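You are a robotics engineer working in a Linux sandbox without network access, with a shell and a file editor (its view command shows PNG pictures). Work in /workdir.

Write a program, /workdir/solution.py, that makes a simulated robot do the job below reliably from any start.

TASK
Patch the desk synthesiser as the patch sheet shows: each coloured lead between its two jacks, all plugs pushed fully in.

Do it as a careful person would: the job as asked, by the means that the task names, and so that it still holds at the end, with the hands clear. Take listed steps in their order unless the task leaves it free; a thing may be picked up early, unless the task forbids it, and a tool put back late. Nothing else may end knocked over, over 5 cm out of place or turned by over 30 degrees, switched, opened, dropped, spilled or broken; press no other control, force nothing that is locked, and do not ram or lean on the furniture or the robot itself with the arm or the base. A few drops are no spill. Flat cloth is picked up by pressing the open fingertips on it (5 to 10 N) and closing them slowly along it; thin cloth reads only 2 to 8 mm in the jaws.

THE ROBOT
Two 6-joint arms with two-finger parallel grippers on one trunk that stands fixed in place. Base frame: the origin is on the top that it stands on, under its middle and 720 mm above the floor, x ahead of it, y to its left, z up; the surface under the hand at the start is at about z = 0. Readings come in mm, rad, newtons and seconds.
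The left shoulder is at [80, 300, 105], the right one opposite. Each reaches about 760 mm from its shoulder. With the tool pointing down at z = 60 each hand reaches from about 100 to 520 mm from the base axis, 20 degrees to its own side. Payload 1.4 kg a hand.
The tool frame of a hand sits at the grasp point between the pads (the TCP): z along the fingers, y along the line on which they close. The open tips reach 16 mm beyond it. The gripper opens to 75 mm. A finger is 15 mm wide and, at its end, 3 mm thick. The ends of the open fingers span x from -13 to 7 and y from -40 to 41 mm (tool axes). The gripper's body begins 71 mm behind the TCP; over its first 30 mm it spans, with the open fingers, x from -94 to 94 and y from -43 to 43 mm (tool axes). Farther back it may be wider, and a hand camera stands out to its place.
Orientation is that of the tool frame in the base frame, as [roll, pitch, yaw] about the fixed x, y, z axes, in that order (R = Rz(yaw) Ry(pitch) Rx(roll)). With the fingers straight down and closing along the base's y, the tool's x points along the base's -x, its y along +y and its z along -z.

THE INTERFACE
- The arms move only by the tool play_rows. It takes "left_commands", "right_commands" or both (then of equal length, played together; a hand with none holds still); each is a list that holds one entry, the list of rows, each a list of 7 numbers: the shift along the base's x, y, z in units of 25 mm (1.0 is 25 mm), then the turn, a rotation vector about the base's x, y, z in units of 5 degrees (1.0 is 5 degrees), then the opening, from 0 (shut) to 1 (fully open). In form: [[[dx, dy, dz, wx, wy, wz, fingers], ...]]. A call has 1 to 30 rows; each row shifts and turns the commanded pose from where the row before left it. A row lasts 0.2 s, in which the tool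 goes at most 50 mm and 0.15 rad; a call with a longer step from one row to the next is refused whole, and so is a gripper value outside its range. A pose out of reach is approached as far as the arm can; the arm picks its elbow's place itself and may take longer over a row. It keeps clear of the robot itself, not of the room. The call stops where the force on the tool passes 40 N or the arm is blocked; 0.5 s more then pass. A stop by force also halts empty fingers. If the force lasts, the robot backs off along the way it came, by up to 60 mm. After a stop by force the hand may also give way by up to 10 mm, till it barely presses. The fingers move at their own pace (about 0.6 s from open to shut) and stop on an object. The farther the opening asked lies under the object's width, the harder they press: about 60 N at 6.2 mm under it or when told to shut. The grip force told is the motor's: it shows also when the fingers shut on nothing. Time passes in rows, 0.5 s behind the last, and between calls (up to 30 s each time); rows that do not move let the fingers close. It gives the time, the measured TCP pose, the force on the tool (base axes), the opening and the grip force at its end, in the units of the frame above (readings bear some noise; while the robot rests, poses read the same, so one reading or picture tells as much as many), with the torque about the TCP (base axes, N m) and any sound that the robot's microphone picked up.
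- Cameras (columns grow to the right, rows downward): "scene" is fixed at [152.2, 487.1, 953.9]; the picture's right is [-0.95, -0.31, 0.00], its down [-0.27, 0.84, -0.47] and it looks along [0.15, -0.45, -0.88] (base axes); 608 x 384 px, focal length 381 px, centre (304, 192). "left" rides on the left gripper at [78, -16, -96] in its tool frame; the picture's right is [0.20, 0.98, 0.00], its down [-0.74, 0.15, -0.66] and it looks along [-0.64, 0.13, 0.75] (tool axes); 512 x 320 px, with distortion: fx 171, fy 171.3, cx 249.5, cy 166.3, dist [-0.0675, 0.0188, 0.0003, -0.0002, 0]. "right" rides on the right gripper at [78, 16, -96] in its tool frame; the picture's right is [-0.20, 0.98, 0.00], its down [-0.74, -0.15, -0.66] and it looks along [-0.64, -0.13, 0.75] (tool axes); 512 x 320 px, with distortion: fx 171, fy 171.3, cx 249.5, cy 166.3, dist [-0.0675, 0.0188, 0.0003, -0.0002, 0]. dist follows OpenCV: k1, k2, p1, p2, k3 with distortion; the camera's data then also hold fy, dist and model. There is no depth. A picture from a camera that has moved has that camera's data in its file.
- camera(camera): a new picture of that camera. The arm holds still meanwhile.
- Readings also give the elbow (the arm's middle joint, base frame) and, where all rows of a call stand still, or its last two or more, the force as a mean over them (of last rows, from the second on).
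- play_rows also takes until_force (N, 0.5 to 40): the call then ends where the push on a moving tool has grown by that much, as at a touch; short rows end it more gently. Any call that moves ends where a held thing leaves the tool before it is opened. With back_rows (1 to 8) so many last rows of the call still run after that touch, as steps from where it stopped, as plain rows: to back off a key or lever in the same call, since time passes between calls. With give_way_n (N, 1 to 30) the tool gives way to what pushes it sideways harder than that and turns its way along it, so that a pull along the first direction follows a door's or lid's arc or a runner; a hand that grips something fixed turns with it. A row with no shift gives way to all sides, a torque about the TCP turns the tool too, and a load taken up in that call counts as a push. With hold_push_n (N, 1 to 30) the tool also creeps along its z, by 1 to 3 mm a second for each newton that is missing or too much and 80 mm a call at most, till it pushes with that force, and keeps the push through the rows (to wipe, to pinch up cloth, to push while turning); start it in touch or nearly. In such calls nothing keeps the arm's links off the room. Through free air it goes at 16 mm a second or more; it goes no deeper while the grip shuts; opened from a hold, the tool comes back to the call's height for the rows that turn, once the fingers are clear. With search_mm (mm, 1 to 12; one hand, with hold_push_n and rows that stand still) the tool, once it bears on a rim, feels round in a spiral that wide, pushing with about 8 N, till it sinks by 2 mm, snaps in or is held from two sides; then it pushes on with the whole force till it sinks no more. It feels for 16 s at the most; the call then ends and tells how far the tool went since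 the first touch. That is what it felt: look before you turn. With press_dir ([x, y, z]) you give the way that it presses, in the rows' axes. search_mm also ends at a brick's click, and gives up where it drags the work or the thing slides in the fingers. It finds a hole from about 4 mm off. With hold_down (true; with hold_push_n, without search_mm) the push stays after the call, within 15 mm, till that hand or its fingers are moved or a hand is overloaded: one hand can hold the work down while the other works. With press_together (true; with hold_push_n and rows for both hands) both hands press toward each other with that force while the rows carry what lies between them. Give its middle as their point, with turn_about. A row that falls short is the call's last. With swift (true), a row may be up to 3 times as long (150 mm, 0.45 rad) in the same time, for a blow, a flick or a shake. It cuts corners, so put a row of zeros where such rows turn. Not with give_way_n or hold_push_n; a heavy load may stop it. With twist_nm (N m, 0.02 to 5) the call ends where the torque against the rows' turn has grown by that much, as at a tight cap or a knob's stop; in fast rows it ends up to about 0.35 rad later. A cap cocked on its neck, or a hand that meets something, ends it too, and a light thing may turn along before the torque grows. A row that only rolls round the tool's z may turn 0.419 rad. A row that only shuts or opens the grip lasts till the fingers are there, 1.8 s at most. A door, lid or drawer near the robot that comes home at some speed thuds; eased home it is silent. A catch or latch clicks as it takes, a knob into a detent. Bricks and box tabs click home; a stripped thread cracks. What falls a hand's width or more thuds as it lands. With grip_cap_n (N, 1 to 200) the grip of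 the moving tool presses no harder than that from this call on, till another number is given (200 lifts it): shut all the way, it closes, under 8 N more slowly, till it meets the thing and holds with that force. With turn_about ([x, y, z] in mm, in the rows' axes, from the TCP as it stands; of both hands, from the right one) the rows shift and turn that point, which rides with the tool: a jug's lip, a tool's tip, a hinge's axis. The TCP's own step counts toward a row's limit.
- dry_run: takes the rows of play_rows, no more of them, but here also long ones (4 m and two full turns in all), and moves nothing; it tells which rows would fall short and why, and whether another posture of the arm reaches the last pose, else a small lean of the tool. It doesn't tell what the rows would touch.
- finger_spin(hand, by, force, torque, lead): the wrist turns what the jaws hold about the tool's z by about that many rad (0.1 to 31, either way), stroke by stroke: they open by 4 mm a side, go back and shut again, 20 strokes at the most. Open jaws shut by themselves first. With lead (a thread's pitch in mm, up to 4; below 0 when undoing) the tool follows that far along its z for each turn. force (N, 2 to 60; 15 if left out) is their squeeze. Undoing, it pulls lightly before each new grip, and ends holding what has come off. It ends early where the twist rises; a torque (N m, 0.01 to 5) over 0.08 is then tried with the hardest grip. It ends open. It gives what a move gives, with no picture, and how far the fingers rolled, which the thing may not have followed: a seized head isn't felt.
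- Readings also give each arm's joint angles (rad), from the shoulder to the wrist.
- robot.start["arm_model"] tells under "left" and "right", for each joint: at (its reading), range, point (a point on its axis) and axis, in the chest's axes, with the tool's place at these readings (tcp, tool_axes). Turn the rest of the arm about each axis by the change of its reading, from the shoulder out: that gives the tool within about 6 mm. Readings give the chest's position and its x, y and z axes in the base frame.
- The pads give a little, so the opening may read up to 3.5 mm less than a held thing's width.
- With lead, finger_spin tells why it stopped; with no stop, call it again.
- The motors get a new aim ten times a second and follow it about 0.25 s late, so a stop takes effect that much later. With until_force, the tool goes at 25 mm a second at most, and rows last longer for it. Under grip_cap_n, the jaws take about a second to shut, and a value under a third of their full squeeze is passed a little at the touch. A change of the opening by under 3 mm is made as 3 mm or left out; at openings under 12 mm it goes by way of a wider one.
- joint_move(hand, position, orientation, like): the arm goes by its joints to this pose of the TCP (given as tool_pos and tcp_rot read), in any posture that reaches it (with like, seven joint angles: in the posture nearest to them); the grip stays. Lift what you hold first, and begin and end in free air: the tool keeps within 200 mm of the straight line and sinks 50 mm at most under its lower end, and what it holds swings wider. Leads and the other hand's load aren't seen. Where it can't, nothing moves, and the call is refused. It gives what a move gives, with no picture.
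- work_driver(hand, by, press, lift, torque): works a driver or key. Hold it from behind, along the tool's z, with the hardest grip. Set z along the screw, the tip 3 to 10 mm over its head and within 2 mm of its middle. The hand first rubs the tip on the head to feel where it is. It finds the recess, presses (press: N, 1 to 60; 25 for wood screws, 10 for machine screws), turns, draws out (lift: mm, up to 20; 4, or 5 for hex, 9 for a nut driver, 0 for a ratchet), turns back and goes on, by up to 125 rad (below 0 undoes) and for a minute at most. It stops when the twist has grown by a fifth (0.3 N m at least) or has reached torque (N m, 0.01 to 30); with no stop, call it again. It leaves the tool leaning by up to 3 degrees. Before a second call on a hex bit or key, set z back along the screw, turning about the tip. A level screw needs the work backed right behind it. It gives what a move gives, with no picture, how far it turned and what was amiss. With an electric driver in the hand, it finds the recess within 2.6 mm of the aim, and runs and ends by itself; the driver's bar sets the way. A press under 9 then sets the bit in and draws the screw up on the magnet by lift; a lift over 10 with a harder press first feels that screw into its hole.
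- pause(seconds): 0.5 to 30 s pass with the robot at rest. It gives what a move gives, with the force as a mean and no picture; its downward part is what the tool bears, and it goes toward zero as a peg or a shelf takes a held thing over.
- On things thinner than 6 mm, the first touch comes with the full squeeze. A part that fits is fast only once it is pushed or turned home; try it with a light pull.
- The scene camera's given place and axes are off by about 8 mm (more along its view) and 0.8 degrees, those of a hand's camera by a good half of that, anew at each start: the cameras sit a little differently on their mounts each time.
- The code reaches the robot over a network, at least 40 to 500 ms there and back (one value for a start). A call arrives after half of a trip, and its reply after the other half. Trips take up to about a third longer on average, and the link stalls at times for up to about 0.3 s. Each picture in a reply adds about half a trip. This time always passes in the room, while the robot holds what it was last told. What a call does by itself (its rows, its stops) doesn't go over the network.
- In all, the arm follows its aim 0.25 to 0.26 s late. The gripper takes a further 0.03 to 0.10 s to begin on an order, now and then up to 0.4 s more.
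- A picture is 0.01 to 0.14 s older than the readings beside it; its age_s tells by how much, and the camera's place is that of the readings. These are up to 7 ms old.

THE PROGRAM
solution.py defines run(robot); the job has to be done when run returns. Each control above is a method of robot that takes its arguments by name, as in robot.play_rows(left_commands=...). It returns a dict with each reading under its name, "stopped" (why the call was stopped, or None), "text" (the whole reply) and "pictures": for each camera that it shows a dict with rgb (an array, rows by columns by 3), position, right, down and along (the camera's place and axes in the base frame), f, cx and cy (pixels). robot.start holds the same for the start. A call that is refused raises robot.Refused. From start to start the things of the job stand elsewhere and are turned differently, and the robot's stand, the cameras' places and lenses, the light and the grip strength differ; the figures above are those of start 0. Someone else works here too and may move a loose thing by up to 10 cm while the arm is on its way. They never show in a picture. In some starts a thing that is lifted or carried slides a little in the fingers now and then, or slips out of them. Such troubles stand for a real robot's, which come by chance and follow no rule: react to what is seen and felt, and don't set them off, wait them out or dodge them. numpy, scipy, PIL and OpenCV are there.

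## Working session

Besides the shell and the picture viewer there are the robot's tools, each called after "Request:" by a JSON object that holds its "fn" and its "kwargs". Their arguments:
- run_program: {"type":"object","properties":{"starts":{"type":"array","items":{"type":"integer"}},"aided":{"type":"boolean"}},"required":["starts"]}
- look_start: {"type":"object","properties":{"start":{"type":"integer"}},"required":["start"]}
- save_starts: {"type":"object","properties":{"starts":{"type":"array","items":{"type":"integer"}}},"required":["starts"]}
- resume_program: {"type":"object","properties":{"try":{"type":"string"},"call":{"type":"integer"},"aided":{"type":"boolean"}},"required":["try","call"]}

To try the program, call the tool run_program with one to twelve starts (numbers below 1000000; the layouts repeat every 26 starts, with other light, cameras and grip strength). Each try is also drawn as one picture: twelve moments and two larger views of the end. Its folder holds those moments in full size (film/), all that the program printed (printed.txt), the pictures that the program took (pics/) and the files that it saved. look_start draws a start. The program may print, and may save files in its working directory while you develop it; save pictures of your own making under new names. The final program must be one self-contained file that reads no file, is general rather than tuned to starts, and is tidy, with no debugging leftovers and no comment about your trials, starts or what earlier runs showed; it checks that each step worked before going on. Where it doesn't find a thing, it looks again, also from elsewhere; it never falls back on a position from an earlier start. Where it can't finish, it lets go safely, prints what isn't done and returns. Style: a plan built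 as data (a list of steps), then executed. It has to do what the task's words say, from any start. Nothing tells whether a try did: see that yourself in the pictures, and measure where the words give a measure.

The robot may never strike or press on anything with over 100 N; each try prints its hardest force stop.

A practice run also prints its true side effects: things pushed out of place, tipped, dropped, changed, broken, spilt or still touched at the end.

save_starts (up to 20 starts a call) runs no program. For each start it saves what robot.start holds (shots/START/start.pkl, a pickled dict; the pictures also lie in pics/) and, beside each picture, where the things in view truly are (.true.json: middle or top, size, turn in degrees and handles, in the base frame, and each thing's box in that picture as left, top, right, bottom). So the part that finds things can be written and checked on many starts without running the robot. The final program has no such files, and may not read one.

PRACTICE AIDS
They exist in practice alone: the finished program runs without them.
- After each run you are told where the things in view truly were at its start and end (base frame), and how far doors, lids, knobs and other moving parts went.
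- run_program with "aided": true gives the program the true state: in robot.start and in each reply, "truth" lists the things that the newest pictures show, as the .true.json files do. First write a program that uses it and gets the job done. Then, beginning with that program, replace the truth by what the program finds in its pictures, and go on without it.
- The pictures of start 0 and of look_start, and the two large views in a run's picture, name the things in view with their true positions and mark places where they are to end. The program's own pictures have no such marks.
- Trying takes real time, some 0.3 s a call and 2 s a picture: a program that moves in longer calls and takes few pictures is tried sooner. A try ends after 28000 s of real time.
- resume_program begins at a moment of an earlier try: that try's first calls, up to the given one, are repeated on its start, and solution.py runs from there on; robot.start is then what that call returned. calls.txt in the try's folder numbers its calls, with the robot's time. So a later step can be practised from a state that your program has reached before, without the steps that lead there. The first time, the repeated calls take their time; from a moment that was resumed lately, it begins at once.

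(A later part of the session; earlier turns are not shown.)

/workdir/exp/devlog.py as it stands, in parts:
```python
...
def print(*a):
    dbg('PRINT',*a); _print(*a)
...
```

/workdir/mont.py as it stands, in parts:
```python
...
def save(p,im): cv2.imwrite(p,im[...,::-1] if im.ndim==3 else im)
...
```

View /workdir/tmp/v205.png

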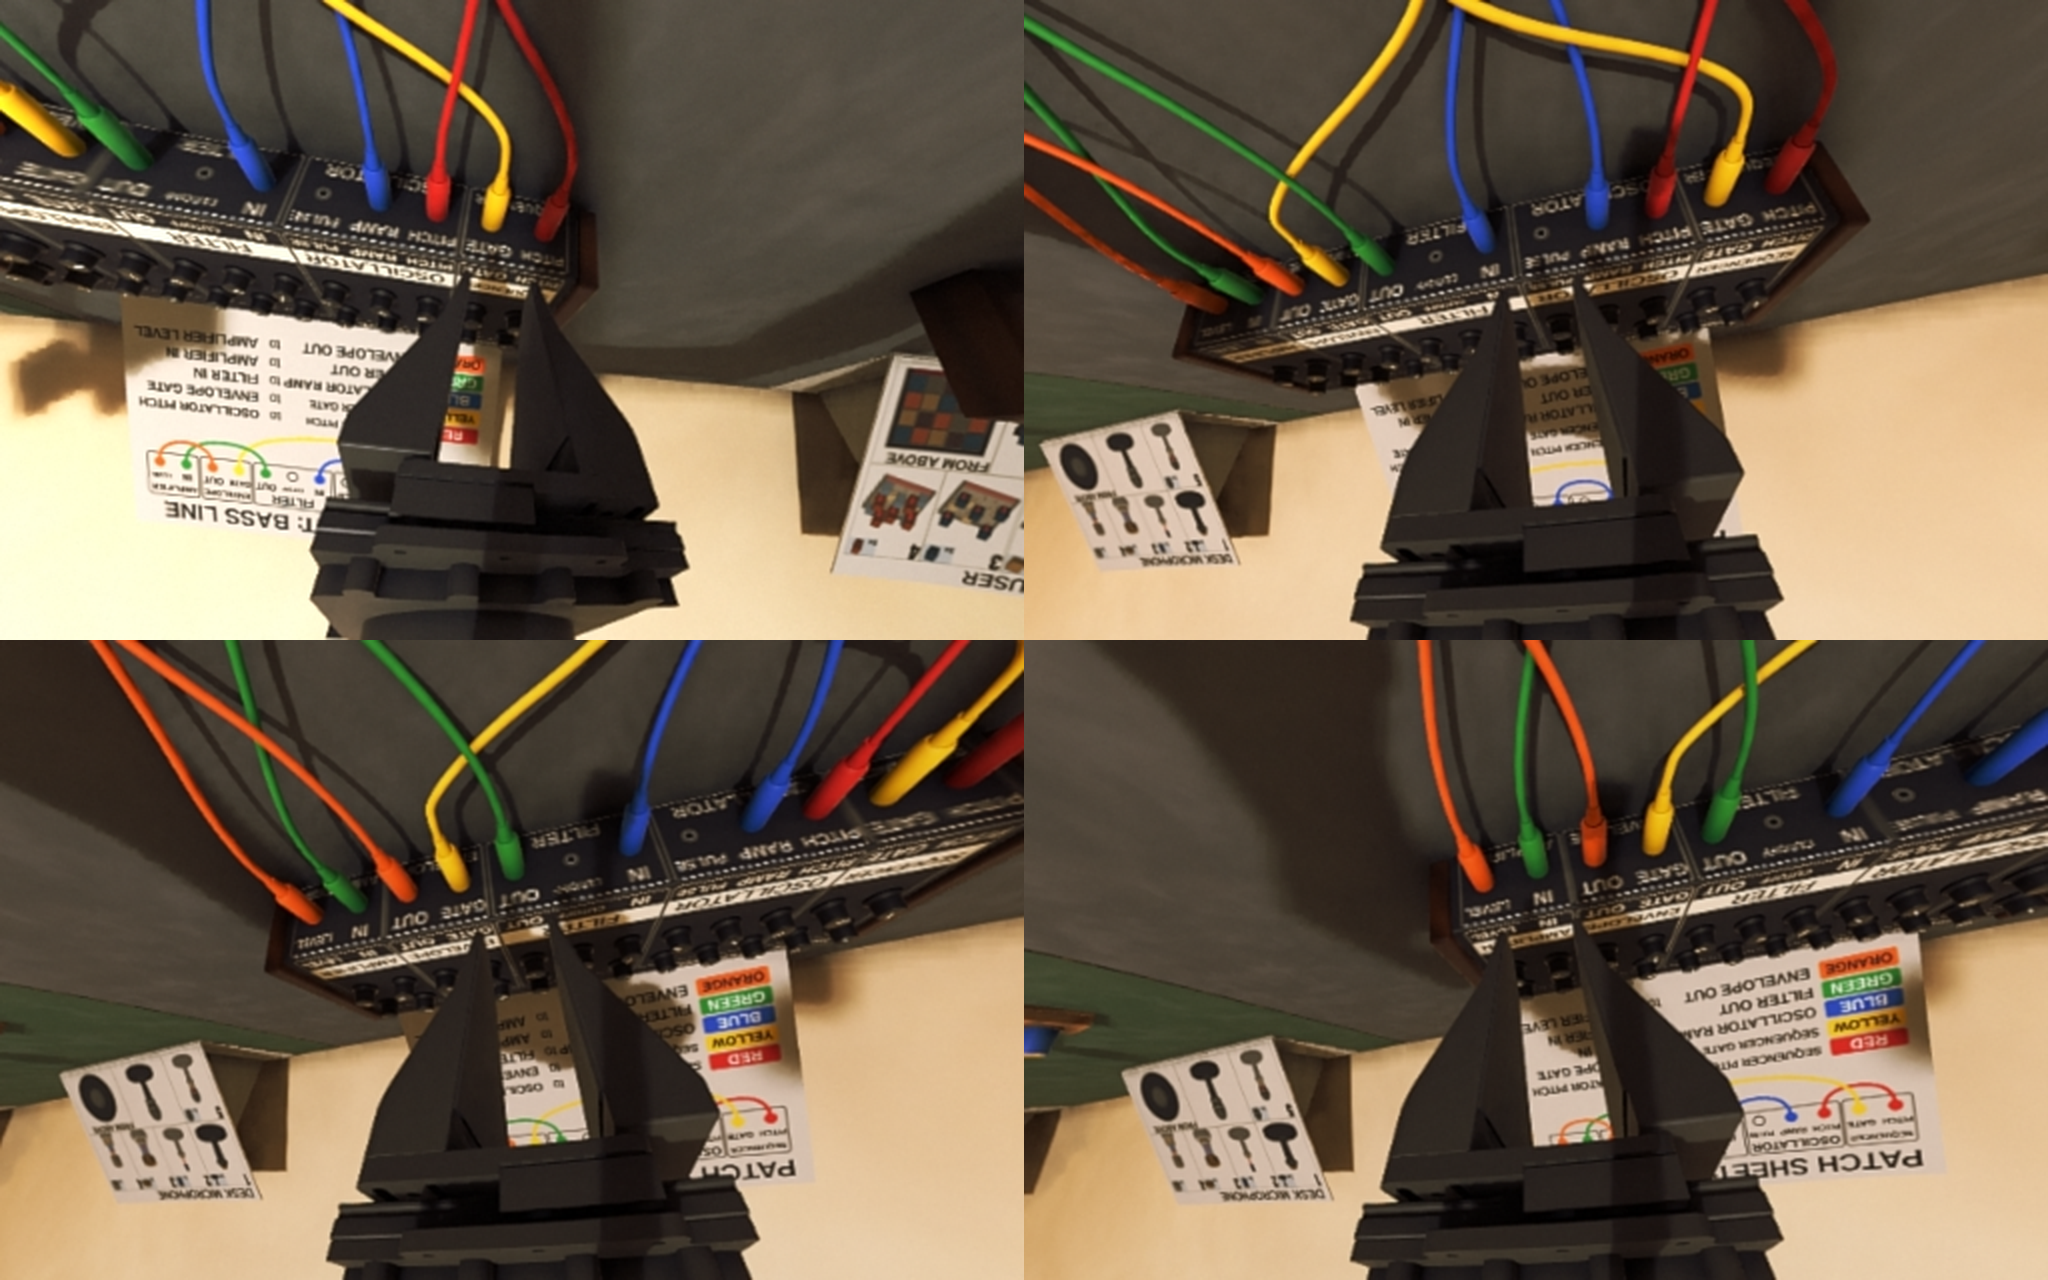

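Request:
{"fn": "run_program", "kwargs": {"starts": [212,213,214,215,216,217,218,219,220,221,222,223]}}

```text
start 212: the program ran to its end; ended at 760 s after 312 calls; force stops 0; side effects: none; picture: runs/030_start212/film.png
truly, at the start (base frame, mm): red patch lead middle [342.0, 352.0, 3.0]; red plug middle [454.0, 406.0, 6.0], turned -73.0 degrees; red plug middle [466.0, 368.0, 6.0], turned -73.0 degrees; yellow patch lead middle [299.0, -230.0, 3.0]; yellow plug middle [423.0, -225.0, 6.0], turned -97.0 degrees; yellow plug middle [418.0, -264.0, 6.0], turned -97.0 degrees; blue patch lead middle [220.0, 275.0, 3.0]; blue plug middle [339.0, 312.0, 6.0], turned -82.0 degrees; blue plug middle [344.0, 272.0, 6.0], turned -82.0 degrees; green patch lead middle [380.0, -344.0, 3.0]; green plug middle [499.0, -379.0, 6.0], turned -115.0 degrees; green plug middle [482.0, -415.0, 6.0], turned -115.0 degrees; orange patch lead middle [271.0, -396.0, 3.0]; orange plug middle [395.0, -406.0, 6.0], turned -104.0 degrees; orange plug middle [385.0, -444.0, 6.0], turned -104.0 degrees; diffuser block middle [350.0, 523.0, 53.0], turned -90.0 degrees
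truly, at the end (base frame, mm): red patch lead middle [205.0, 171.0, 14.0]; red plug middle [321.0, 130.0, 30.0], turned -92.0 degrees; red plug middle [322.0, 194.0, 30.0], turned -92.0 degrees; yellow patch lead middle [237.0, 54.0, 19.0]; yellow plug middle [322.0, 162.0, 30.0], turned -92.0 degrees; yellow plug middle [313.0, -61.0, 30.0], turned -93.0 degrees; blue patch lead middle [202.0, 74.0, 13.0]; blue plug middle [317.0, 34.0, 30.0], turned -92.0 degrees; blue plug middle [319.0, 98.0, 30.0], turned -92.0 degrees; green patch lead middle [199.0, -76.0, 17.0]; green plug middle [311.0, -126.0, 30.0], turned -92.0 degrees; green plug middle [314.0, -30.0, 30.0], turned -92.0 degrees; orange patch lead middle [195.0, -125.0, 13.0]; orange plug middle [310.0, -158.0, 30.0], turned -92.0 degrees; orange plug middle [312.0, -94.0, 30.0], turned -92.0 degrees; diffuser block middle [198.0, 599.0, 15.0], turned -96.0 degrees
The synthesiser is patched.

start 213: the program ran to its end; ended at 758 s after 325 calls; force stops 0; side effects: none; picture: runs/030_start213/film.png
truly, at the start (base frame, mm): red patch lead middle [327.0, 302.0, 3.0]; red plug middle [417.0, 384.0, 6.0], turned -62.0 degrees; red plug middle [442.0, 352.0, 6.0], turned -56.0 degrees; yellow patch lead middle [244.0, -253.0, 3.0]; yellow plug middle [367.0, -263.0, 6.0], turned -104.0 degrees; yellow plug middle [358.0, -302.0, 6.0], turned -104.0 degrees; blue patch lead middle [293.0, 305.0, 5.0]; blue plug middle [418.0, 298.0, 6.0], turned -99.0 degrees; blue plug middle [407.0, 262.0, 6.0], turned -104.0 degrees; green patch lead middle [335.0, -373.0, 3.0]; green plug middle [450.0, -328.0, 6.0], turned -78.0 degrees; green plug middle [458.0, -367.0, 6.0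], turned -77.0 degrees; orange patch lead middle [441.0, -383.0, 4.0]; orange plug middle [562.0, -355.0, 6.0], turned -88.0 degrees; orange plug middle [564.0, -395.0, 6.0], turned -88.0 degrees; diffuser block middle [400.0, 523.0, 53.0], turned -90.0 degrees
truly, at the end (base frame, mm): red patch lead middle [236.0, 132.0, 15.0]; red plug middle [348.0, 109.0, 30.0], turned -95.0 degrees; red plug middle [353.0, 173.0, 30.0], turned -94.0 degrees; yellow patch lead middle [252.0, 37.0, 14.0]; yellow plug middle [333.0, -82.0, 30.0], turned -95.0 degrees; yellow plug middle [351.0, 141.0, 30.0], turned -94.0 degrees; blue patch lead middle [229.0, 67.0, 15.0]; blue plug middle [340.0, 13.0, 30.0], turned -95.0 degrees; blue plug middle [345.0, 77.0, 30.0], turned -94.0 degrees; green patch lead middle [219.0, -97.0, 14.0]; green plug middle [328.0, -146.0, 30.0], turned -95.0 degrees; green plug middle [335.0, -51.0, 30.0], turned -94.0 degrees; orange patch lead middle [213.0, -132.0, 16.0]; orange plug middle [325.0, -178.0, 30.0], turned -95.0 degrees; orange plug middle [330.0, -114.0, 30.0], turned -95.0 degrees; diffuser block middle [400.0, 523.0, 53.0], turned -90.0 degrees
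The synthesiser is patched.

start 214: the program ran to its end; ended at 780 s after 332 calls; force stops 0; side effects: none; picture: runs/030_start214/film.png
truly, at the start (base frame, mm): red patch lead middle [372.0, 446.0, 3.0]; red plug middle [491.0, 482.0, 6.0], turned -82.0 degrees; red plug middle [496.0, 443.0, 6.0], turned -82.0 degrees; yellow patch lead middle [282.0, -177.0, 3.0]; yellow plug middle [404.0, -153.0, 6.0], turned -88.0 degrees; yellow plug middle [405.0, -193.0, 6.0], turned -88.0 degrees; blue patch lead middle [316.0, 313.0, 3.0]; blue plug middle [412.0, 386.0, 6.0], turned -53.0 degrees; blue plug middle [436.0, 354.0, 6.0], turned -53.0 degrees; green patch lead middle [226.0, -250.0, 3.0]; green plug middle [350.0, -234.0, 6.0], turned -92.0 degrees; green plug middle [348.0, -274.0, 6.0], turned -92.0 degrees; orange patch lead middle [396.0, -353.0, 3.0]; orange plug middle [510.0, -305.0, 6.0], turned -76.0 degrees; orange plug middle [519.0, -343.0, 6.0], turned -76.0 degrees; desk synthesiser middle [410.0, 94.0, 36.0], turned -84.0 degrees
truly, at the end (base frame, mm): red patch lead middle [201.0, 223.0, 14.0]; red plug middle [320.0, 197.0, 30.0], turned -84.0 degrees; red plug middle [314.0, 261.0, 30.0], turned -84.0 degrees; yellow patch lead middle [239.0, 108.0, 14.0]; yellow plug middle [340.0, 7.0, 30.0], turned -85.0 degrees; yellow plug middle [317.0, 229.0, 30.0], turned -83.0 degrees; blue patch lead middle [209.0, 126.0, 24.0]; blue plug middle [324.0, 165.0, 30.0], turned -84.0 degrees; blue plug middle [330.0, 102.0, 30.0], turned 95.0 degrees; green patch lead middle [229.0, -24.0, 14.0]; green plug middle [347.0, -57.0, 30.0], turned -84.0 degrees; green plug middle [337.0, 38.0, 30.0], turned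 -84.0 degrees; orange patch lead middle [232.0, -75.0, 15.0]; orange plug middle [350.0, -89.0, 30.0], turned -84.0 degrees; orange plug middle [343.0, -26.0, 30.0], turned -84.0 degrees; ball grille middle [313.0, -760.0, 143.0], turned -90.0 degrees
The synthesiser is patched.

start 215: the program ran to its end; ended at 855 s after 366 calls; force stops 0; side effects: none; picture: runs/030_start215/film.png
truly, at the start (base frame, mm): red patch lead middle [206.0, 460.0, 3.0]; red plug middle [329.0, 475.0, 6.0], turned -92.0 degrees; red plug middle [328.0, 435.0, 6.0], turned -92.0 degrees; yellow patch lead middle [322.0, -218.0, 3.0]; yellow plug middle [428.0, -154.0, 6.0], turned -68.0 degrees; yellow plug middle [443.0, -191.0, 6.0], turned -68.0 degrees; blue patch lead middle [319.0, 357.0, 3.0]; blue plug middle [429.0, 416.0, 6.0], turned -71.0 degrees; blue plug middle [442.0, 378.0, 6.0], turned -71.0 degrees; green patch lead middle [345.0, -326.0, 3.0]; green plug middle [448.0, -257.0, 6.0], turned -65.0 degrees; green plug middle [464.0, -293.0, 6.0], turned -65.0 degrees; orange patch lead middle [376.0, -403.0, 3.0]; orange plug middle [488.0, -348.0, 6.0], turned -73.0 degrees; orange plug middle [499.0, -386.0, 6.0], turned -73.0 degrees; desk synthesiser middle [351.0, 106.0, 36.0], turned -87.0 degrees
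truly, at the end (base frame, mm): red patch lead middle [151.0, 247.0, 14.0]; red plug middle [269.0, 215.0, 30.0], turned -87.0 degrees; red plug middle [266.0, 278.0, 30.0], turned -87.0 degrees; yellow patch lead middle [184.0, 130.0, 14.0]; yellow plug middle [279.0, 23.0, 30.0], turned -88.0 degrees; yellow plug middle [268.0, 246.0, 30.0], turned -87.0 degrees; blue patch lead middle [156.0, 152.0, 15.0]; blue plug middle [274.0, 119.0, 30.0], turned -87.0 degrees; blue plug middle [271.0, 183.0, 30.0], turned -87.0 degrees; green patch lead middle [167.0, -2.0, 14.0]; green plug middle [282.0, -41.0, 30.0], turned -87.0 degrees; green plug middle [277.0, 55.0, 30.0], turned -87.0 degrees; orange patch lead middle [167.0, -53.0, 15.0]; orange plug middle [284.0, -73.0, 30.0], turned -87.0 degrees; orange plug middle [281.0, -9.0, 30.0], turned -87.0 degrees; ball grille middle [263.0, -760.0, 143.0], turned -90.0 degrees
The synthesiser is patched.

start 216: the program ran to its end; ended at 655 s after 300 calls; force stops 0; side effects: none; picture: runs/030_start216/film.png
truly, at the start (base frame, mm): red patch lead middle [395.0, 375.0, 3.0]; red plug middle [517.0, 356.0, 6.0], turned -89.0 degrees; yellow patch lead middle [210.0, -281.0, 3.0]; yellow plug middle [331.0, -258.0, 6.0], turned -89.0 degrees; yellow plug middle [332.0, -298.0, 6.0], turned -89.0 degrees; blue patch lead middle [269.0, 298.0, 3.0]; blue plug middle [392.0, 316.0, 6.0], turned -91.0 degrees; blue plug middle [391.0, 276.0, 6.0], turned -91.0 degrees; green patch lead middle [401.0, -237.0, 3.0]; green plug middle [522.0, -267.0, 6.0], turned -113.0 degrees; green plug middle [506.0, -304.0, 6.0], turned -113.0 degrees; orange patch lead middle [252.0, -444.0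, 3.0]; orange plug middle [371.0, -410.0, 6.0], turned -83.0 degrees; orange plug middle [376.0, -450.0, 6.0], turned -83.0 degrees; diffuser block middle [400.0, 523.0, 53.0], turned -90.0 degrees; diffuser block middle [324.0, 523.0, 28.0], turned -94.0 degrees
truly, at the end (base frame, mm): red patch lead middle [240.0, 149.0, 14.0]; red plug middle [358.0, 115.0, 30.0], turned -89.0 degrees; red plug middle [355.0, 179.0, 30.0], turned -88.0 degrees; yellow patch lead middle [272.0, 33.0, 13.0]; yellow plug middle [364.0, -76.0, 30.0], turned -89.0 degrees; yellow plug middle [357.0, 147.0, 30.0], turned -88.0 degrees; blue patch lead middle [243.0, 53.0, 15.0]; blue plug middle [361.0, 19.0, 30.0], turned -89.0 degrees; blue plug middle [359.0, 83.0, 30.0], turned -88.0 degrees; green patch lead middle [339.0, -151.0, 16.0]; green plug middle [366.0, -140.0, 30.0], turned -89.0 degrees; green plug middle [363.0, -45.0, 30.0], turned -88.0 degrees; orange patch lead middle [249.0, -149.0, 15.0]; orange plug middle [367.0, -173.0, 30.0], turned -88.0 degrees; orange plug middle [364.0, -109.0, 30.0], turned -88.0 degrees; diffuser block middle [248.0, 523.0, 15.0], turned -89.0 degrees
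The synthesiser is patched.

start 217: the program ran to its end; ended at 690 s after 324 calls; force stops 0; side effects: none; picture: runs/030_start217/film.png
truly, at the start (base frame, mm): red patch lead middle [252.0, 201.0, 3.0]; red plug middle [344.0, 284.0, 6.0], turned -57.0 degrees; red plug middle [365.0, 250.0, 6.0], turned -57.0 degrees; yellow patch lead middle [238.0, -334.0, 3.0]; yellow plug middle [360.0, -359.0, 6.0], turned -111.0 degrees; yellow plug middle [345.0, -397.0, 6.0], turned -111.0 degrees; blue patch lead middle [313.0, 240.0, 7.0]; blue plug middle [433.0, 214.0, 6.0], turned -112.0 degrees; blue plug middle [418.0, 177.0, 6.0], turned -112.0 degrees; green patch lead middle [307.0, -492.0, 3.0]; green plug middle [422.0, -445.0, 6.0], turned -77.0 degrees; green plug middle [431.0, -484.0, 6.0], turned -77.0 degrees; orange patch lead middle [287.0, -606.0, 3.0]; orange plug middle [395.0, -546.0, 6.0], turned -70.0 degrees; orange plug middle [409.0, -583.0, 6.0], turned -70.0 degrees; diffuser block middle [350.0, 423.0, 53.0], turned -90.0 degrees
truly, at the end (base frame, mm): red patch lead middle [190.0, 44.0, 15.0]; red plug middle [309.0, 13.0, 30.0], turned -87.0 degrees; red plug middle [305.0, 77.0, 30.0], turned -86.0 degrees; yellow patch lead middle [224.0, -73.0, 15.0]; yellow plug middle [320.0, -179.0, 30.0], turned -87.0 degrees; yellow plug middle [307.0, 45.0, 30.0], turned -86.0 degrees; blue patch lead middle [199.0, -53.0, 18.0]; blue plug middle [315.0, -83.0, 30.0], turned -87.0 degrees; blue plug middle [311.0, -19.0, 30.0], turned -86.0 degrees; green patch lead middle [208.0, -205.0, 15.0]; green plug middle [324.0, -243.0, 30.0], turned -87.0 degrees; green plug middle [318.0, -147.0, 30.0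], turned -86.0 degrees; orange patch lead middle [208.0, -254.0, 15.0]; orange plug middle [326.0, -274.0, 30.0], turned -87.0 degrees; orange plug middle [322.0, -211.0, 30.0], turned -87.0 degrees; diffuser block middle [198.0, 575.0, 28.0], turned -85.0 degrees
The synthesiser is patched.

start 218: the program ran to its end; ended at 813 s after 337 calls; force stops 0; side effects: none; picture: runs/030_start218/film.png
truly, at the start (base frame, mm): red patch lead middle [426.0, 441.0, 3.0]; red plug middle [530.0, 503.0, 6.0], turned -69.0 degrees; red plug middle [544.0, 466.0, 6.0], turned -69.0 degrees; yellow patch lead middle [400.0, -270.0, 6.0]; yellow plug middle [494.0, -190.0, 6.0], turned -60.0 degrees; yellow plug middle [514.0, -224.0, 6.0], turned -60.0 degrees; blue patch lead middle [219.0, 427.0, 3.0]; blue plug middle [341.0, 407.0, 6.0], turned -109.0 degrees; blue plug middle [328.0, 369.0, 6.0], turned -109.0 degrees; green patch lead middle [260.0, -184.0, 3.0]; green plug middle [377.0, -227.0, 6.0], turned -120.0 degrees; green plug middle [357.0, -262.0, 6.0], turned -120.0 degrees; orange patch lead middle [344.0, -395.0, 3.0]; orange plug middle [465.0, -368.0, 6.0], turned -87.0 degrees; orange plug middle [467.0, -408.0, 6.0], turned -87.0 degrees; desk synthesiser middle [409.0, 102.0, 36.0], turned -100.0 degrees
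truly, at the end (base frame, mm): red patch lead middle [250.0, 281.0, 15.0]; red plug middle [351.0, 226.0, 30.0], turned -100.0 degrees; red plug middle [363.0, 289.0, 30.0], turned -100.0 degrees; yellow patch lead middle [251.0, 162.0, 19.0]; yellow plug middle [317.0, 37.0, 30.0], turned -101.0 degrees; yellow plug middle [357.0, 257.0, 30.0], turned -100.0 degrees; blue patch lead middle [226.0, 189.0, 14.0]; blue plug middle [334.0, 132.0, 30.0], turned -101.0 degrees; blue plug middle [346.0, 194.0, 30.0], turned -100.0 degrees; green patch lead middle [203.0, 39.0, 13.0]; green plug middle [306.0, -26.0, 30.0], turned -101.0 degrees; green plug middle [323.0, 68.0, 30.0], turned -100.0 degrees; orange patch lead middle [191.0, -11.0, 14.0]; orange plug middle [300.0, -57.0, 30.0], turned -100.0 degrees; orange plug middle [311.0, 5.0, 30.0], turned -100.0 degrees; ball grille middle [313.0, -760.0, 143.0], turned -90.0 degrees
The synthesiser is patched.

start 219: the program ran to its end; ended at 735 s after 341 calls; force stops 0; side effects: none; picture: runs/030_start219/film.png
truly, at the start (base frame, mm): red patch lead middle [260.0, 299.0, 3.0]; red plug middle [379.0, 334.0, 6.0], turned -83.0 degrees; red plug middle [384.0, 294.0, 6.0], turned -83.0 degrees; yellow patch lead middle [239.0, -314.0, 3.0]; yellow plug middle [362.0, -301.0, 6.0], turned -93.0 degrees; yellow plug middle [360.0, -341.0, 6.0], turned -93.0 degrees; blue patch lead middle [314.0, 218.0, 3.0]; blue plug middle [433.0, 252.0, 6.0], turned -84.0 degrees; blue plug middle [438.0, 212.0, 6.0], turned -84.0 degrees; green patch lead middle [411.0, -376.0, 3.0]; green plug middle [531.0, -345.0, 6.0], turned -85.0 degrees; green plug middle [534.0, -385.0,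 6.0], turned -85.0 degrees; orange patch lead middle [375.0, -537.0, 3.0]; orange plug middle [489.0, -489.0, 6.0], turned -76.0 degrees; orange plug middle [498.0, -528.0, 6.0], turned -76.0 degrees; diffuser block middle [400.0, 473.0, 53.0], turned -90.0 degrees
truly, at the end (base frame, mm): red patch lead middle [225.0, 112.0, 15.0]; red plug middle [341.0, 76.0, 30.0], turned -89.0 degrees; red plug middle [341.0, 140.0, 30.0], turned -89.0 degrees; yellow patch lead middle [252.0, -5.0, 14.0]; yellow plug middle [344.0, -115.0, 30.0], turned -90.0 degrees; yellow plug middle [341.0, 108.0, 30.0], turned -89.0 degrees; blue patch lead middle [226.0, 9.0, 17.0]; blue plug middle [342.0, 44.0, 30.0], turned -89.0 degrees; blue plug middle [343.0, -20.0, 30.0], turned -90.0 degrees; green patch lead middle [231.0, -137.0, 14.0]; green plug middle [344.0, -180.0, 30.0], turned -90.0 degrees; green plug middle [343.0, -84.0, 30.0], turned -89.0 degrees; orange patch lead middle [228.0, -185.0, 15.0]; orange plug middle [345.0, -212.0, 30.0], turned -90.0 degrees; orange plug middle [344.0, -148.0, 30.0], turned -89.0 degrees; diffuser block middle [324.0, 549.0, 40.0], turned -87.0 degrees
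The synthesiser is patched.

start 220: the program ran to its end; ended at 841 s after 342 calls; force stops 0; side effects: none; picture: runs/030_start220/film.png
truly, at the start (base frame, mm): red patch lead middle [433.0, 398.0, 3.0]; red plug middle [542.0, 456.0, 6.0], turned -71.0 degrees; red plug middle [555.0, 419.0, 6.0], turned -71.0 degrees; yellow patch lead middle [383.0, -314.0, 3.0]; yellow plug middle [489.0, -250.0, 6.0], turned -68.0 degrees; yellow plug middle [504.0, -287.0, 6.0], turned -68.0 degrees; blue patch lead middle [185.0, 195.0, 3.0]; blue plug middle [289.0, 262.0, 6.0], turned -66.0 degrees; blue plug middle [305.0, 225.0, 6.0], turned -66.0 degrees; green patch lead middle [394.0, -386.0, 3.0]; green plug middle [506.0, -333.0, 6.0], turned -74.0 degrees; green plug middle [517.0, -371.0, 6.0], turned -74.0 degrees; orange patch lead middle [262.0, -388.0, 3.0]; orange plug middle [385.0, -397.0, 6.0], turned -105.0 degrees; orange plug middle [375.0, -437.0, 6.0], turned -103.0 degrees; desk synthesiser middle [422.0, 48.0, 36.0], turned -89.0 degrees
truly, at the end (base frame, mm): red patch lead middle [225.0, 193.0, 15.0]; red plug middle [343.0, 158.0, 30.0], turned -89.0 degrees; red plug middle [341.0, 222.0, 30.0], turned -88.0 degrees; yellow patch lead middle [254.0, 76.0, 15.0]; yellow plug middle [346.0, -34.0, 30.0], turned -90.0 degrees; yellow plug middle [342.0, 190.0, 30.0], turned -88.0 degrees; blue patch lead middle [228.0, 96.0, 12.0]; blue plug middle [345.0, 62.0, 30.0], turned -89.0 degrees; blue plug middle [343.0, 126.0, 30.0], turned -89.0 degrees; green patch lead middle [236.0, -62.0, 13.0]; green plug middle [348.0, -98.0, 30.0], turned -89.0 degrees; green plug middle [346.0, -2.0, 30.0],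 turned -89.0 degrees; orange patch lead middle [232.0, -107.0, 15.0]; orange plug middle [349.0, -130.0, 30.0], turned -89.0 degrees; orange plug middle [347.0, -66.0, 30.0], turned -89.0 degrees; diffuser block middle [324.0, 573.0, 28.0], turned -94.0 degrees
The synthesiser is patched.

start 221: the program ran to its end; ended at 677 s after 308 calls; force stops 0; side effects: none; picture: runs/030_start221/film.png
truly, at the start (base frame, mm): red patch lead middle [358.0, 406.0, 3.0]; red plug middle [476.0, 368.0, 6.0], turned -117.0 degrees; red plug middle [458.0, 332.0, 6.0], turned -117.0 degrees; yellow patch lead middle [255.0, -247.0, 3.0]; yellow plug middle [378.0, -257.0, 6.0], turned -104.0 degrees; yellow plug middle [369.0, -295.0, 6.0], turned -104.0 degrees; blue patch lead middle [201.0, 272.0, 3.0]; blue plug middle [324.0, 287.0, 6.0], turned -93.0 degrees; blue plug middle [323.0, 247.0, 6.0], turned -93.0 degrees; green patch lead middle [321.0, -360.0, 3.0]; green plug middle [444.0, -341.0, 6.0], turned -90.0 degrees; green plug middle [444.0, -381.0, 6.0], turned -90.0 degrees; orange patch lead middle [173.0, -474.0, 3.0]; orange plug middle [295.0, -456.0, 6.0], turned -91.0 degrees; orange plug middle [295.0, -496.0, 6.0], turned -91.0 degrees; diffuser block middle [350.0, 523.0, 53.0], turned -90.0 degrees
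truly, at the end (base frame, mm): red patch lead middle [157.0, 146.0, 16.0]; red plug middle [273.0, 110.0, 30.0], turned -90.0 degrees; red plug middle [274.0, 173.0, 30.0], turned -90.0 degrees; yellow patch lead middle [187.0, 30.0, 19.0]; yellow plug middle [274.0, 141.0, 30.0], turned 91.0 degrees; yellow plug middle [274.0, -82.0, 30.0], turned -91.0 degrees; blue patch lead middle [157.0, 49.0, 15.0]; blue plug middle [274.0, 14.0, 30.0], turned -90.0 degrees; blue plug middle [274.0, 77.0, 30.0], turned -90.0 degrees; green patch lead middle [160.0, -101.0, 16.0]; green plug middle [274.0, -146.0, 30.0], turned -90.0 degrees; green plug middle [274.0, -51.0, 30.0], turned -90.0 degrees; orange patch lead middle [158.0, -150.0, 14.0]; orange plug middle [274.0, -178.0, 30.0], turned -90.0 degrees; orange plug middle [274.0, -114.0, 30.0], turned -90.0 degrees; diffuser block middle [198.0, 523.0, 15.0], turned -89.0 degrees
The synthesiser is patched.

start 222: the program ran to its end; ended at 834 s after 346 calls; force stops 0; side effects: none; picture: runs/030_start222/film.png
truly, at the start (base frame, mm): red patch lead middle [226.0, 364.0, 3.0]; red plug middle [337.0, 420.0, 6.0], turned -73.0 degrees; red plug middle [349.0, 382.0, 6.0], turned -73.0 degrees; yellow patch lead middle [324.0, -273.0, 3.0]; yellow plug middle [445.0, -247.0, 6.0], turned -87.0 degrees; yellow plug middle [447.0, -287.0, 6.0], turned -90.0 degrees; blue patch lead middle [239.0, 228.0, 3.0]; blue plug middle [340.0, 300.0, 6.0], turned -64.0 degrees; blue plug middle [358.0, 264.0, 6.0], turned -64.0 degrees; green patch lead middle [360.0, -309.0, 4.0]; green plug middle [476.0, -355.0, 6.0], turned -118.0 degrees; green plug middle [455.0, -389.0, 6.0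], turned -124.0 degrees; orange patch lead middle [287.0, -514.0, 3.0]; orange plug middle [400.0, -464.0, 6.0], turned -75.0 degrees; orange plug middle [410.0, -503.0, 6.0], turned -75.0 degrees; diffuser block middle [350.0, 523.0, 53.0], turned -90.0 degrees
truly, at the end (base frame, mm): red patch lead middle [197.0, 158.0, 16.0]; red plug middle [315.0, 184.0, 30.0], turned -92.0 degrees; red plug middle [312.0, 120.0, 30.0], turned -93.0 degrees; yellow patch lead middle [265.0, 9.0, 25.0]; yellow plug middle [304.0, -72.0, 30.0], turned -93.0 degrees; yellow plug middle [312.0, 152.0, 30.0], turned -91.0 degrees; blue patch lead middle [194.0, 62.0, 16.0]; blue plug middle [311.0, 88.0, 30.0], turned -92.0 degrees; blue plug middle [308.0, 24.0, 30.0], turned -93.0 degrees; green patch lead middle [216.0, -80.0, 14.0]; green plug middle [301.0, -136.0, 30.0], turned -93.0 degrees; green plug middle [306.0, -40.0, 30.0], turned -92.0 degrees; orange patch lead middle [186.0, -136.0, 14.0]; orange plug middle [300.0, -168.0, 30.0], turned -92.0 degrees; orange plug middle [303.0, -104.0, 30.0], turned -93.0 degrees; diffuser block middle [274.0, 599.0, 40.0], turned -87.0 degrees
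The synthesiser is patched.

start 223: the program ran to its end; ended at 797 s after 323 calls; force stops 0; side effects: none; picture: runs/030_start223/film.png
truly, at the start (base frame, mm): red patch lead middle [342.0, 446.0, 3.0]; red plug middle [460.0, 406.0, 6.0], turned -119.0 degrees; red plug middle [440.0, 371.0, 6.0], turned -119.0 degrees; yellow patch lead middle [200.0, -278.0, 3.0]; yellow plug middle [321.0, -252.0, 6.0], turned -87.0 degrees; yellow plug middle [323.0, -292.0, 6.0], turned -87.0 degrees; blue patch lead middle [315.0, 253.0, 3.0]; blue plug middle [426.0, 308.0, 6.0], turned -73.0 degrees; blue plug middle [438.0, 270.0, 6.0], turned -73.0 degrees; green patch lead middle [329.0, -387.0, 3.0]; green plug middle [446.0, -345.0, 6.0], turned -80.0 degrees; green plug middle [453.0, -385.0, 6.0], turned -80.0 degrees; orange patch lead middle [366.0, -500.0, 3.0]; orange plug middle [476.0, -441.0, 6.0], turned -71.0 degrees; orange plug middle [489.0, -479.0, 6.0], turned -71.0 degrees; diffuser block middle [350.0, 523.0, 53.0], turned -90.0 degrees
truly, at the end (base frame, mm): red patch lead middle [150.0, 111.0, 14.0]; red plug middle [271.0, 90.0, 30.0], turned -82.0 degrees; red plug middle [261.0, 154.0, 30.0], turned -81.0 degrees; yellow patch lead middle [193.0, -3.0, 15.0]; yellow plug middle [299.0, -99.0, 30.0], turned -82.0 degrees; yellow plug middle [266.0, 122.0, 30.0], turned -81.0 degrees; blue patch lead middle [164.0, 15.0, 15.0]; blue plug middle [285.0, -4.0, 30.0], turned -82.0 degrees; blue plug middle [275.0, 59.0, 30.0], turned -81.0 degrees; green patch lead middle [190.0, -135.0, 14.0]; green plug middle [308.0, -163.0, 30.0], turned -82.0 degrees; green plug middle [294.0, -68.0, 30.0],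 turned -81.0 degrees; orange patch lead middle [194.0, -185.0, 15.0]; orange plug middle [313.0, -194.0, 30.0], turned -82.0 degrees; orange plug middle [303.0, -131.0, 30.0], turned -82.0 degrees; diffuser block middle [274.0, 599.0, 40.0], turned -87.0 degrees
The synthesiser is patched.
```

```bash
cd /workdir; ls runs/030_start222/pics | grep png | tail -12; cat runs/030_start222/printed.txt; grep -n -i "seat\|SNAP\|def push\|def press\|def insert\|def check\|def verify" solution.py | head -80
```

```text
335_right.png
339_right.png
345_right.png
347_right.png
349_right.png
357_right.png
359_right.png
371_right.png
377_left.png
379_left.png
384_right.png
386_right.png
The synthesiser is patched.
813:    def pressing(self, goal, force, at):
897:        self.seated = {}    # jack: the colour thought to be in it
924:                   + [box_distance(local - jack_point(jack), (-35, -5, -50), (0, 5, 6)).min() for jack in self.seated])
1086:    def press(self, *stages, downward=0.0):
1087:        """Goes through stages of depth (mm) and push (N), a share of it downward. Tells whether a snap was heard."""
1091:        return "snap" in heard
1107:        """Pushes the pin on from the panel's face. Tells whether it snapped home."""
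1111:    def push(self, force):
1115:    def push_home(self, *forces, snapped=False):
1116:        """Pushes harder and harder until the plug snaps or the synthesiser gives way; after a snap, on to the stop."""
1118:            if not snapped and self.tip()[0] < PIN_LENGTH + FLEX * LIGHT_PUSH + 6:
1119:                snapped = self.push(force)
1120:        if snapped:
1122:        return snapped
1163:HOME_WITHIN, UNSNAPPED = 2.0, 6.0    # how far (mm) a plug may seem to stand out, and where it rests before the snap
1234:        self.firm = set()   # jacks whose plug snapped, or went no farther
1259:        for jack, colour in self.seated.items():
1267:        return 2 - list(self.seated.values()).count(colour)
1351:        taken = set(self.seated).union(*self.patch.values())
1538:                     for jack, other in self.seated.items() if other == colour), None)
1627:    def check_hold(self, arm, colour, held, picture):
1643:    def insert(self, arm, colour, held, jack):
1657:            self.poked[jack] = self.seated[jack] = colour
1658:            snapped = insertion.steer(likeliest_hole(insertion.misses)) and insertion.poke()
1659:            if not snapped:
1663:                    del self.seated[jack]
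1666:            if insertion.push_home(18, 21, snapped=snapped):
1675:        self.seated.pop(jack, None)
1699:    def reseat(self, jack, out):
1700:        """Pushes home a plug that stands out of its jack. One that is past the snap needs less force."""
1702:        insertion.push_home(*(15, 18, 21, 24)[:1 if jack in self.firm and out < UNSNAPPED - 1.5 else 4])
1708:        arm, colour = self.arm_for(jack), self.seated[old]
1736:    def seating(self, picture, panel, jack):
1738:        colour = self.seated[jack]
1754:        return [self.seating(picture, panel, jack) for jack in jacks]
1765:        return math.inf if verdicts.count(math.inf) > 1 else 0 if jack in self.firm else UNSNAPPED
1767:    def check_all(self):
1803:        self.seated.update({other: colour for other in self.poked if self.poked[other] == colour
1810:            spares = [other for other in self.seated if self.seated[other] == colour and other not in self.patch[colour]]
1811:            now = next((other for other in [jack] + spares if other in self.seated), None)
1824:                self.reseat(jack, out)
```

```bash
cd /workdir; python3 -c "
import numpy as np
P=np.array([[315,184],[312,120],[304,-72],[312,152],[311,88],[308,24],[301,-136],[306,-40],[300,-168],[303,-104]],float)
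m=np.ones(10,bool); m[3]=False
k=np.polyfit(P[m,1],P[m,0],1); print(np.round(P[:,0]-np.polyval(k,P[:,1]),2))
"; cat runs/030_start222/calls.txt | cut -c1-170 | sed -n 1,400p | tail -250 | head -130
```

```text
[ 0.04 -0.25 -0.1  -1.6   0.11 -0.17 -0.39  0.54 -0.03  0.25]
97 297.5 s play_rows
98 299.1 s play_rows
99 300.5 s play_rows
100 302.7 s play_rows
101 307.6 s play_rows
102 307.9 s camera
103 310.6 s play_rows
104 310.9 s camera
105 313.2 s play_rows
106 314.6 s play_rows
107 316.0 s play_rows
108 317.4 s play_rows
109 322.4 s play_rows
110 322.7 s camera
111 326.9 s play_rows
112 331.3 s play_rows
113 333.5 s play_rows
114 334.9 s play_rows
115 337.1 s play_rows
116 337.5 s camera
117 338.5 s camera
118 340.8 s play_rows
119 341.1 s camera
120 343.5 s play_rows
121 344.9 s play_rows
122 346.3 s play_rows
123 346.6 s camera
124 351.3 s play_rows
125 354.1 s play_rows
126 356.3 s play_rows
127 357.7 s play_rows
128 360.0 s play_rows
129 360.3 s camera
130 364.3 s play_rows
131 364.6 s camera
132 368.1 s play_rows
133 368.4 s camera
134 371.9 s play_rows
135 373.9 s play_rows
136 375.5 s play_rows
137 376.8 s play_rows
138 379.1 s play_rows
139 386.0 s play_rows
140 387.0 s play_rows
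141 387.3 s camera
142 390.0 s play_rows
143 390.3 s camera
144 392.4 s play_rows
145 393.8 s play_rows
146 395.2 s play_rows
147 396.6 s play_rows
148 398.0 s play_rows
149 403.2 s play_rows
150 406.1 s play_rows
151 408.4 s play_rows
152 409.8 s play_rows
153 412.2 s play_rows
154 412.6 s camera
155 415.0 s play_rows
156 421.2 s play_rows
157 424.6 s play_rows
158 427.2 s play_rows
159 427.5 s camera
160 432.6 s play_rows
161 432.8 s camera
162 436.6 s play_rows
163 438.4 s play_rows
164 440.0 s play_rows
165 441.4 s play_rows
166 443.6 s play_rows
167 447.6 s play_rows
168 447.9 s camera
169 450.6 s play_rows
170 450.8 s camera
171 452.7 s play_rows
172 454.1 s play_rows
173 455.5 s play_rows
174 456.9 s play_rows
175 462.6 s play_rows
176 465.4 s play_rows
177 468.0 s play_rows
178 469.4 s play_rows
179 471.8 s play_rows
180 472.1 s camera
181 475.2 s play_rows
182 475.5 s camera
183 478.5 s play_rows
184 478.8 s camera
185 482.0 s play_rows
186 483.8 s play_rows
187 485.4 s play_rows
188 486.7 s play_rows
189 488.9 s play_rows
190 493.8 s play_rows
191 494.1 s camera
192 496.7 s play_rows
193 496.9 s camera
194 498.9 s play_rows
195 500.2 s play_rows
196 501.6 s play_rows
197 503.0 s play_rows
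198 508.2 s play_rows
199 511.0 s play_rows
200 513.4 s play_rows
201 514.8 s play_rows
202 517.2 s play_rows
203 517.5 s camera
204 519.9 s play_rows
205 524.7 s play_rows
206 528.1 s play_rows
207 530.1 s play_rows
208 530.4 s camera
209 533.5 s play_rows
210 533.8 s camera
211 542.0 s play_rows
212 542.2 s camera
213 546.8 s play_rows
214 548.6 s play_rows
215 550.2 s play_rows
216 551.6 s play_rows
217 553.8 s play_rows
218 558.2 s play_rows
219 558.5 s camera
220 561.3 s play_rows
221 561.6 s camera
222 563.7 s play_rows
223 565.1 s play_rows
224 566.5 s play_rows
225 567.9 s play_rows
226 573.1 s play_rows
```

```bash
cd /workdir; python3 -c "
from PIL import Image
n=['377_left','379_left','384_right','386_right']
ims=[Image.open(f'runs/030_start222/pics/{k}.png').convert('RGB').resize((1024,640),Image.LANCZOS) for k in n]
W=Image.new('RGB',(2048,1280))
for i,m in enumerate(ims): W.paste(m,((i%2)*1024,(i//2)*640))
W.save('tmp/v222.png')
"; sed -n 1020,1170p solution.py
```

```text
            else:
                fit = search_print(SHEET, sighting.view, camera, self.sheet, 12, 0, 0)
            self.sheet = camera @ inverse(fit.camera) if fit else None
            if fit:
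                readings.append(read_diagram(sighting.view, fit.camera))
                self.patch = agreed_patch(readings)
                if self.patch:
                    return
        raise Trouble("the patch sheet couldn't be read")

    def sight_panel(self, arm):
        """A picture and the panel's pose as this hand sees it from here. Follows a synthesiser that was moved."""
        sighting = arm.look()
        for reach, turn, least_support in ((5, 0, 0.28), (25, 8, 0.28), (120, 20, 0.3), (5, 0, 0.15)):
            fit = search_print(PANEL, sighting.view, sighting.camera, self.panel, reach, turn, 0, least_support)
            if fit:
                seen = sighting.camera @ inverse(fit.camera)
                if apart(seen, self.panel) > 10 or np.linalg.norm(turn_between(seen, self.panel)) > 0.05:
                    self.panel = on_desk(seen)
                return sighting, seen
        raise Trouble("the panel doesn't show")


# ---------------------------------------------------------------- a held plug at its jack

PIN_LENGTH, STAND_OFF = 14.0, 12.0
LIGHT_PUSH, LAST_PUSH = 9.0, 13.0
FLEX = 0.3  # mm per N by which the hand gives way unread


def jack_place(jack, depth, roll=0, aside=(0, 0)):
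    """The place, in the panel frame, of a plug whose tip is so deep in a jack."""
    return nudge([*(jack_point(jack) + (depth - PLUG_TIP, *aside)), math.radians(roll), 0, 0])


def likeliest_hole(misses):
    """Where to aim next (mm to the left and up), given where the tip was aimed and came to rest in each miss."""
    steps = np.arange(-7, 7.1, 0.5)
    spots = np.stack(np.meshgrid(steps, steps, indexing="ij"), -1)
    odds = (1 + np.sum((spots / (1.4, 2.2)) ** 2, -1)) ** -2
    for miss in misses:
        for spot, doubt in zip(miss, (0.4, 0.08)):
            odds *= doubt + (1 - doubt) * ramp(np.linalg.norm(spots - spot, axis=-1), 1.2, 2.4)
    return spots[np.unravel_index(blur(odds, 2.4).argmax(), odds.shape)]


class Insertion:
    """Aims and pushes a held plug. Depths are those of the pin's tip, counted from the panel's face."""

    def __init__(self, arm, held, jack, roll, panel):
        self.arm, self.held, self.jack, self.roll, self.panel = arm, held, jack, roll, panel
        self.aside = np.zeros(2)
        self.force, self.free_slack = 0, np.eye(4)
        self.misses = []

    def tip(self, panel=None):
        to_panel = inverse(self.panel if panel is None else panel)
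        return carry(to_panel @ self.arm.tool @ self.held, (PLUG_TIP, 0, 0)) - jack_point(self.jack)

    def goal(self, depth):
        return self.panel @ jack_place(self.jack, depth, self.roll, self.aside) @ inverse(self.held)

    def clear_of(self, tool):
        """The hand's pose with the open fingers drawn off the plug."""
        return moved(tool, (self.panel @ jack_place(self.jack, 0, self.roll))[:3, :3] @ (-6, 0, 25))

    def press(self, *stages, downward=0.0):
        """Goes through stages of depth (mm) and push (N), a share of it downward. Tells whether a snap was heard."""
        mouth, way = carry(self.panel, jack_point(self.jack)), self.panel[:3, :3] @ (1, 0, -downward)
        self.force = stages[-1][1]
        heard = self.arm.lead_through([self.arm.pressing(self.goal(depth), force * way, mouth) for depth, force in stages], 10)
        return "snap" in heard

    def steer(self, aside):
        """Steers the pin to the panel in short steps. Tells whether it got there without being stopped early."""
        self.aside, self.force = aside, 0
        for depth in (-9, -6, -3, 0.5, 1.5, 1.5):
            tip = self.tip()
            if depth < 1 or tip[0] < -0.5 or math.dist(tip[1:], aside) > 1.2:
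                self.arm.shift(self.goal(depth))
                if depth == -6:
                    self.free_slack = self.arm.note_slack()
                if depth > 1 and self.tip()[0] < -1.2:
                    return False
        return True

    def poke(self):
        """Pushes the pin on from the panel's face. Tells whether it snapped home."""
        self.arm.note_slack()
        return self.press((4, 2), (9, 11), *[(15, 16)] * 3, (12, LIGHT_PUSH))

    def push(self, force):
        depth = self.tip()[0]
        return self.press(*[(depth + 2, force)] * 3, (depth, LIGHT_PUSH), downward=0.2)

    def push_home(self, *forces, snapped=False):
        """Pushes harder and harder until the plug snaps or the synthesiser gives way; after a snap, on to the stop."""
        for force in forces:
            if not snapped and self.tip()[0] < PIN_LENGTH + FLEX * LIGHT_PUSH + 6:
                snapped = self.push(force)
        if snapped:
            self.push(LAST_PUSH)
        return snapped

    def pull_out(self):
        """Pulls harder and harder until the plug is out. Tells whether it came."""
        for force in (8, 12, 16):
            depth = self.tip()[0]
            self.press(*[(depth - 4, -force)] * 2, (depth - 4, -4))
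            if self.tip()[0] < 3:
                self.press((-STAND_OFF, 0))
                return True
        return False

    def ease(self, *depths):
        """Takes the force off without moving the plug, then draws back to the given depths."""
        self.press((self.tip()[0] - FLEX * self.force, 0), *((depth, 0) for depth in depths))

    def back_off(self, panel):
        """After a miss. The tip on the panel tells where along the line of sight the plug sits in the fingers."""
        sight = self.held[:3, 3] - self.arm.mount[:3, 3]
        inward = (inverse(panel) @ self.arm.tool)[0, :3]
        tip = self.tip(panel)
        self.held = moved(self.held, -(tip[0] + 0.5) * sight / (inward @ sight))
        self.misses.append(np.array([self.aside, tip[1:]]) + (self.tip(panel) - tip)[1:])
        self.arm.slack = self.free_slack
        self.ease(-11)


# ---------------------------------------------------------------- handling the leads

# For each lean of the fingers (degrees), how far (mm) the plug's middle lies ahead of the TCP.
# The first two keep the fingers off the panel when the plug is home; with the others it is only moved elsewhere.
GRIP_AHEAD = {28: 8.0, 21: 9.5, 12: 3.5, 2: 0.5}
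LEAN, INSERTING_LEANS = 28, (28, 21)
PANEL_OPENING = 24.0
HOVER, CARRY_HEIGHT = 55.0, 105.0
SURE_SCORE = 0.8
POKES = 6
SLIDING_WAY = np.array([1, 0, 0.22])  # how a plug mostly shifts in the fingers, in its own frame
WORK_HALF_WIDTH = 400.0              # farther from the panel's middle, other things may stand on the desk
CORD_BEND, CORD_SPAN = 150.0, 300.0  # from a plug to the bend of its cord, and to its other plug at the most
CORD_REACH = 420.0                   # from a plug in its jack, along the slack cord, to the other plug at the most
HOME_WITHIN, UNSNAPPED = 2.0, 6.0    # how far (mm) a plug may seem to stand out, and where it rests before the snap
AWKWARD = 7.0                        # the cost of a grasp from which on it may be better to drag the plug by its cord
TIME_LIMIT = 3000.0

Grasp = namedtuple("Grasp", "arm flipped lean roll askew opening", defaults=(0, 0, GRIP_OPENING))
Choice = namedtuple("Choice", "cost plug grasp jack", defaults=(None, None, None))
Drag = namedtuple("Drag", "cost plug stretch grasp shift", defaults=(None, None, None, None))
```

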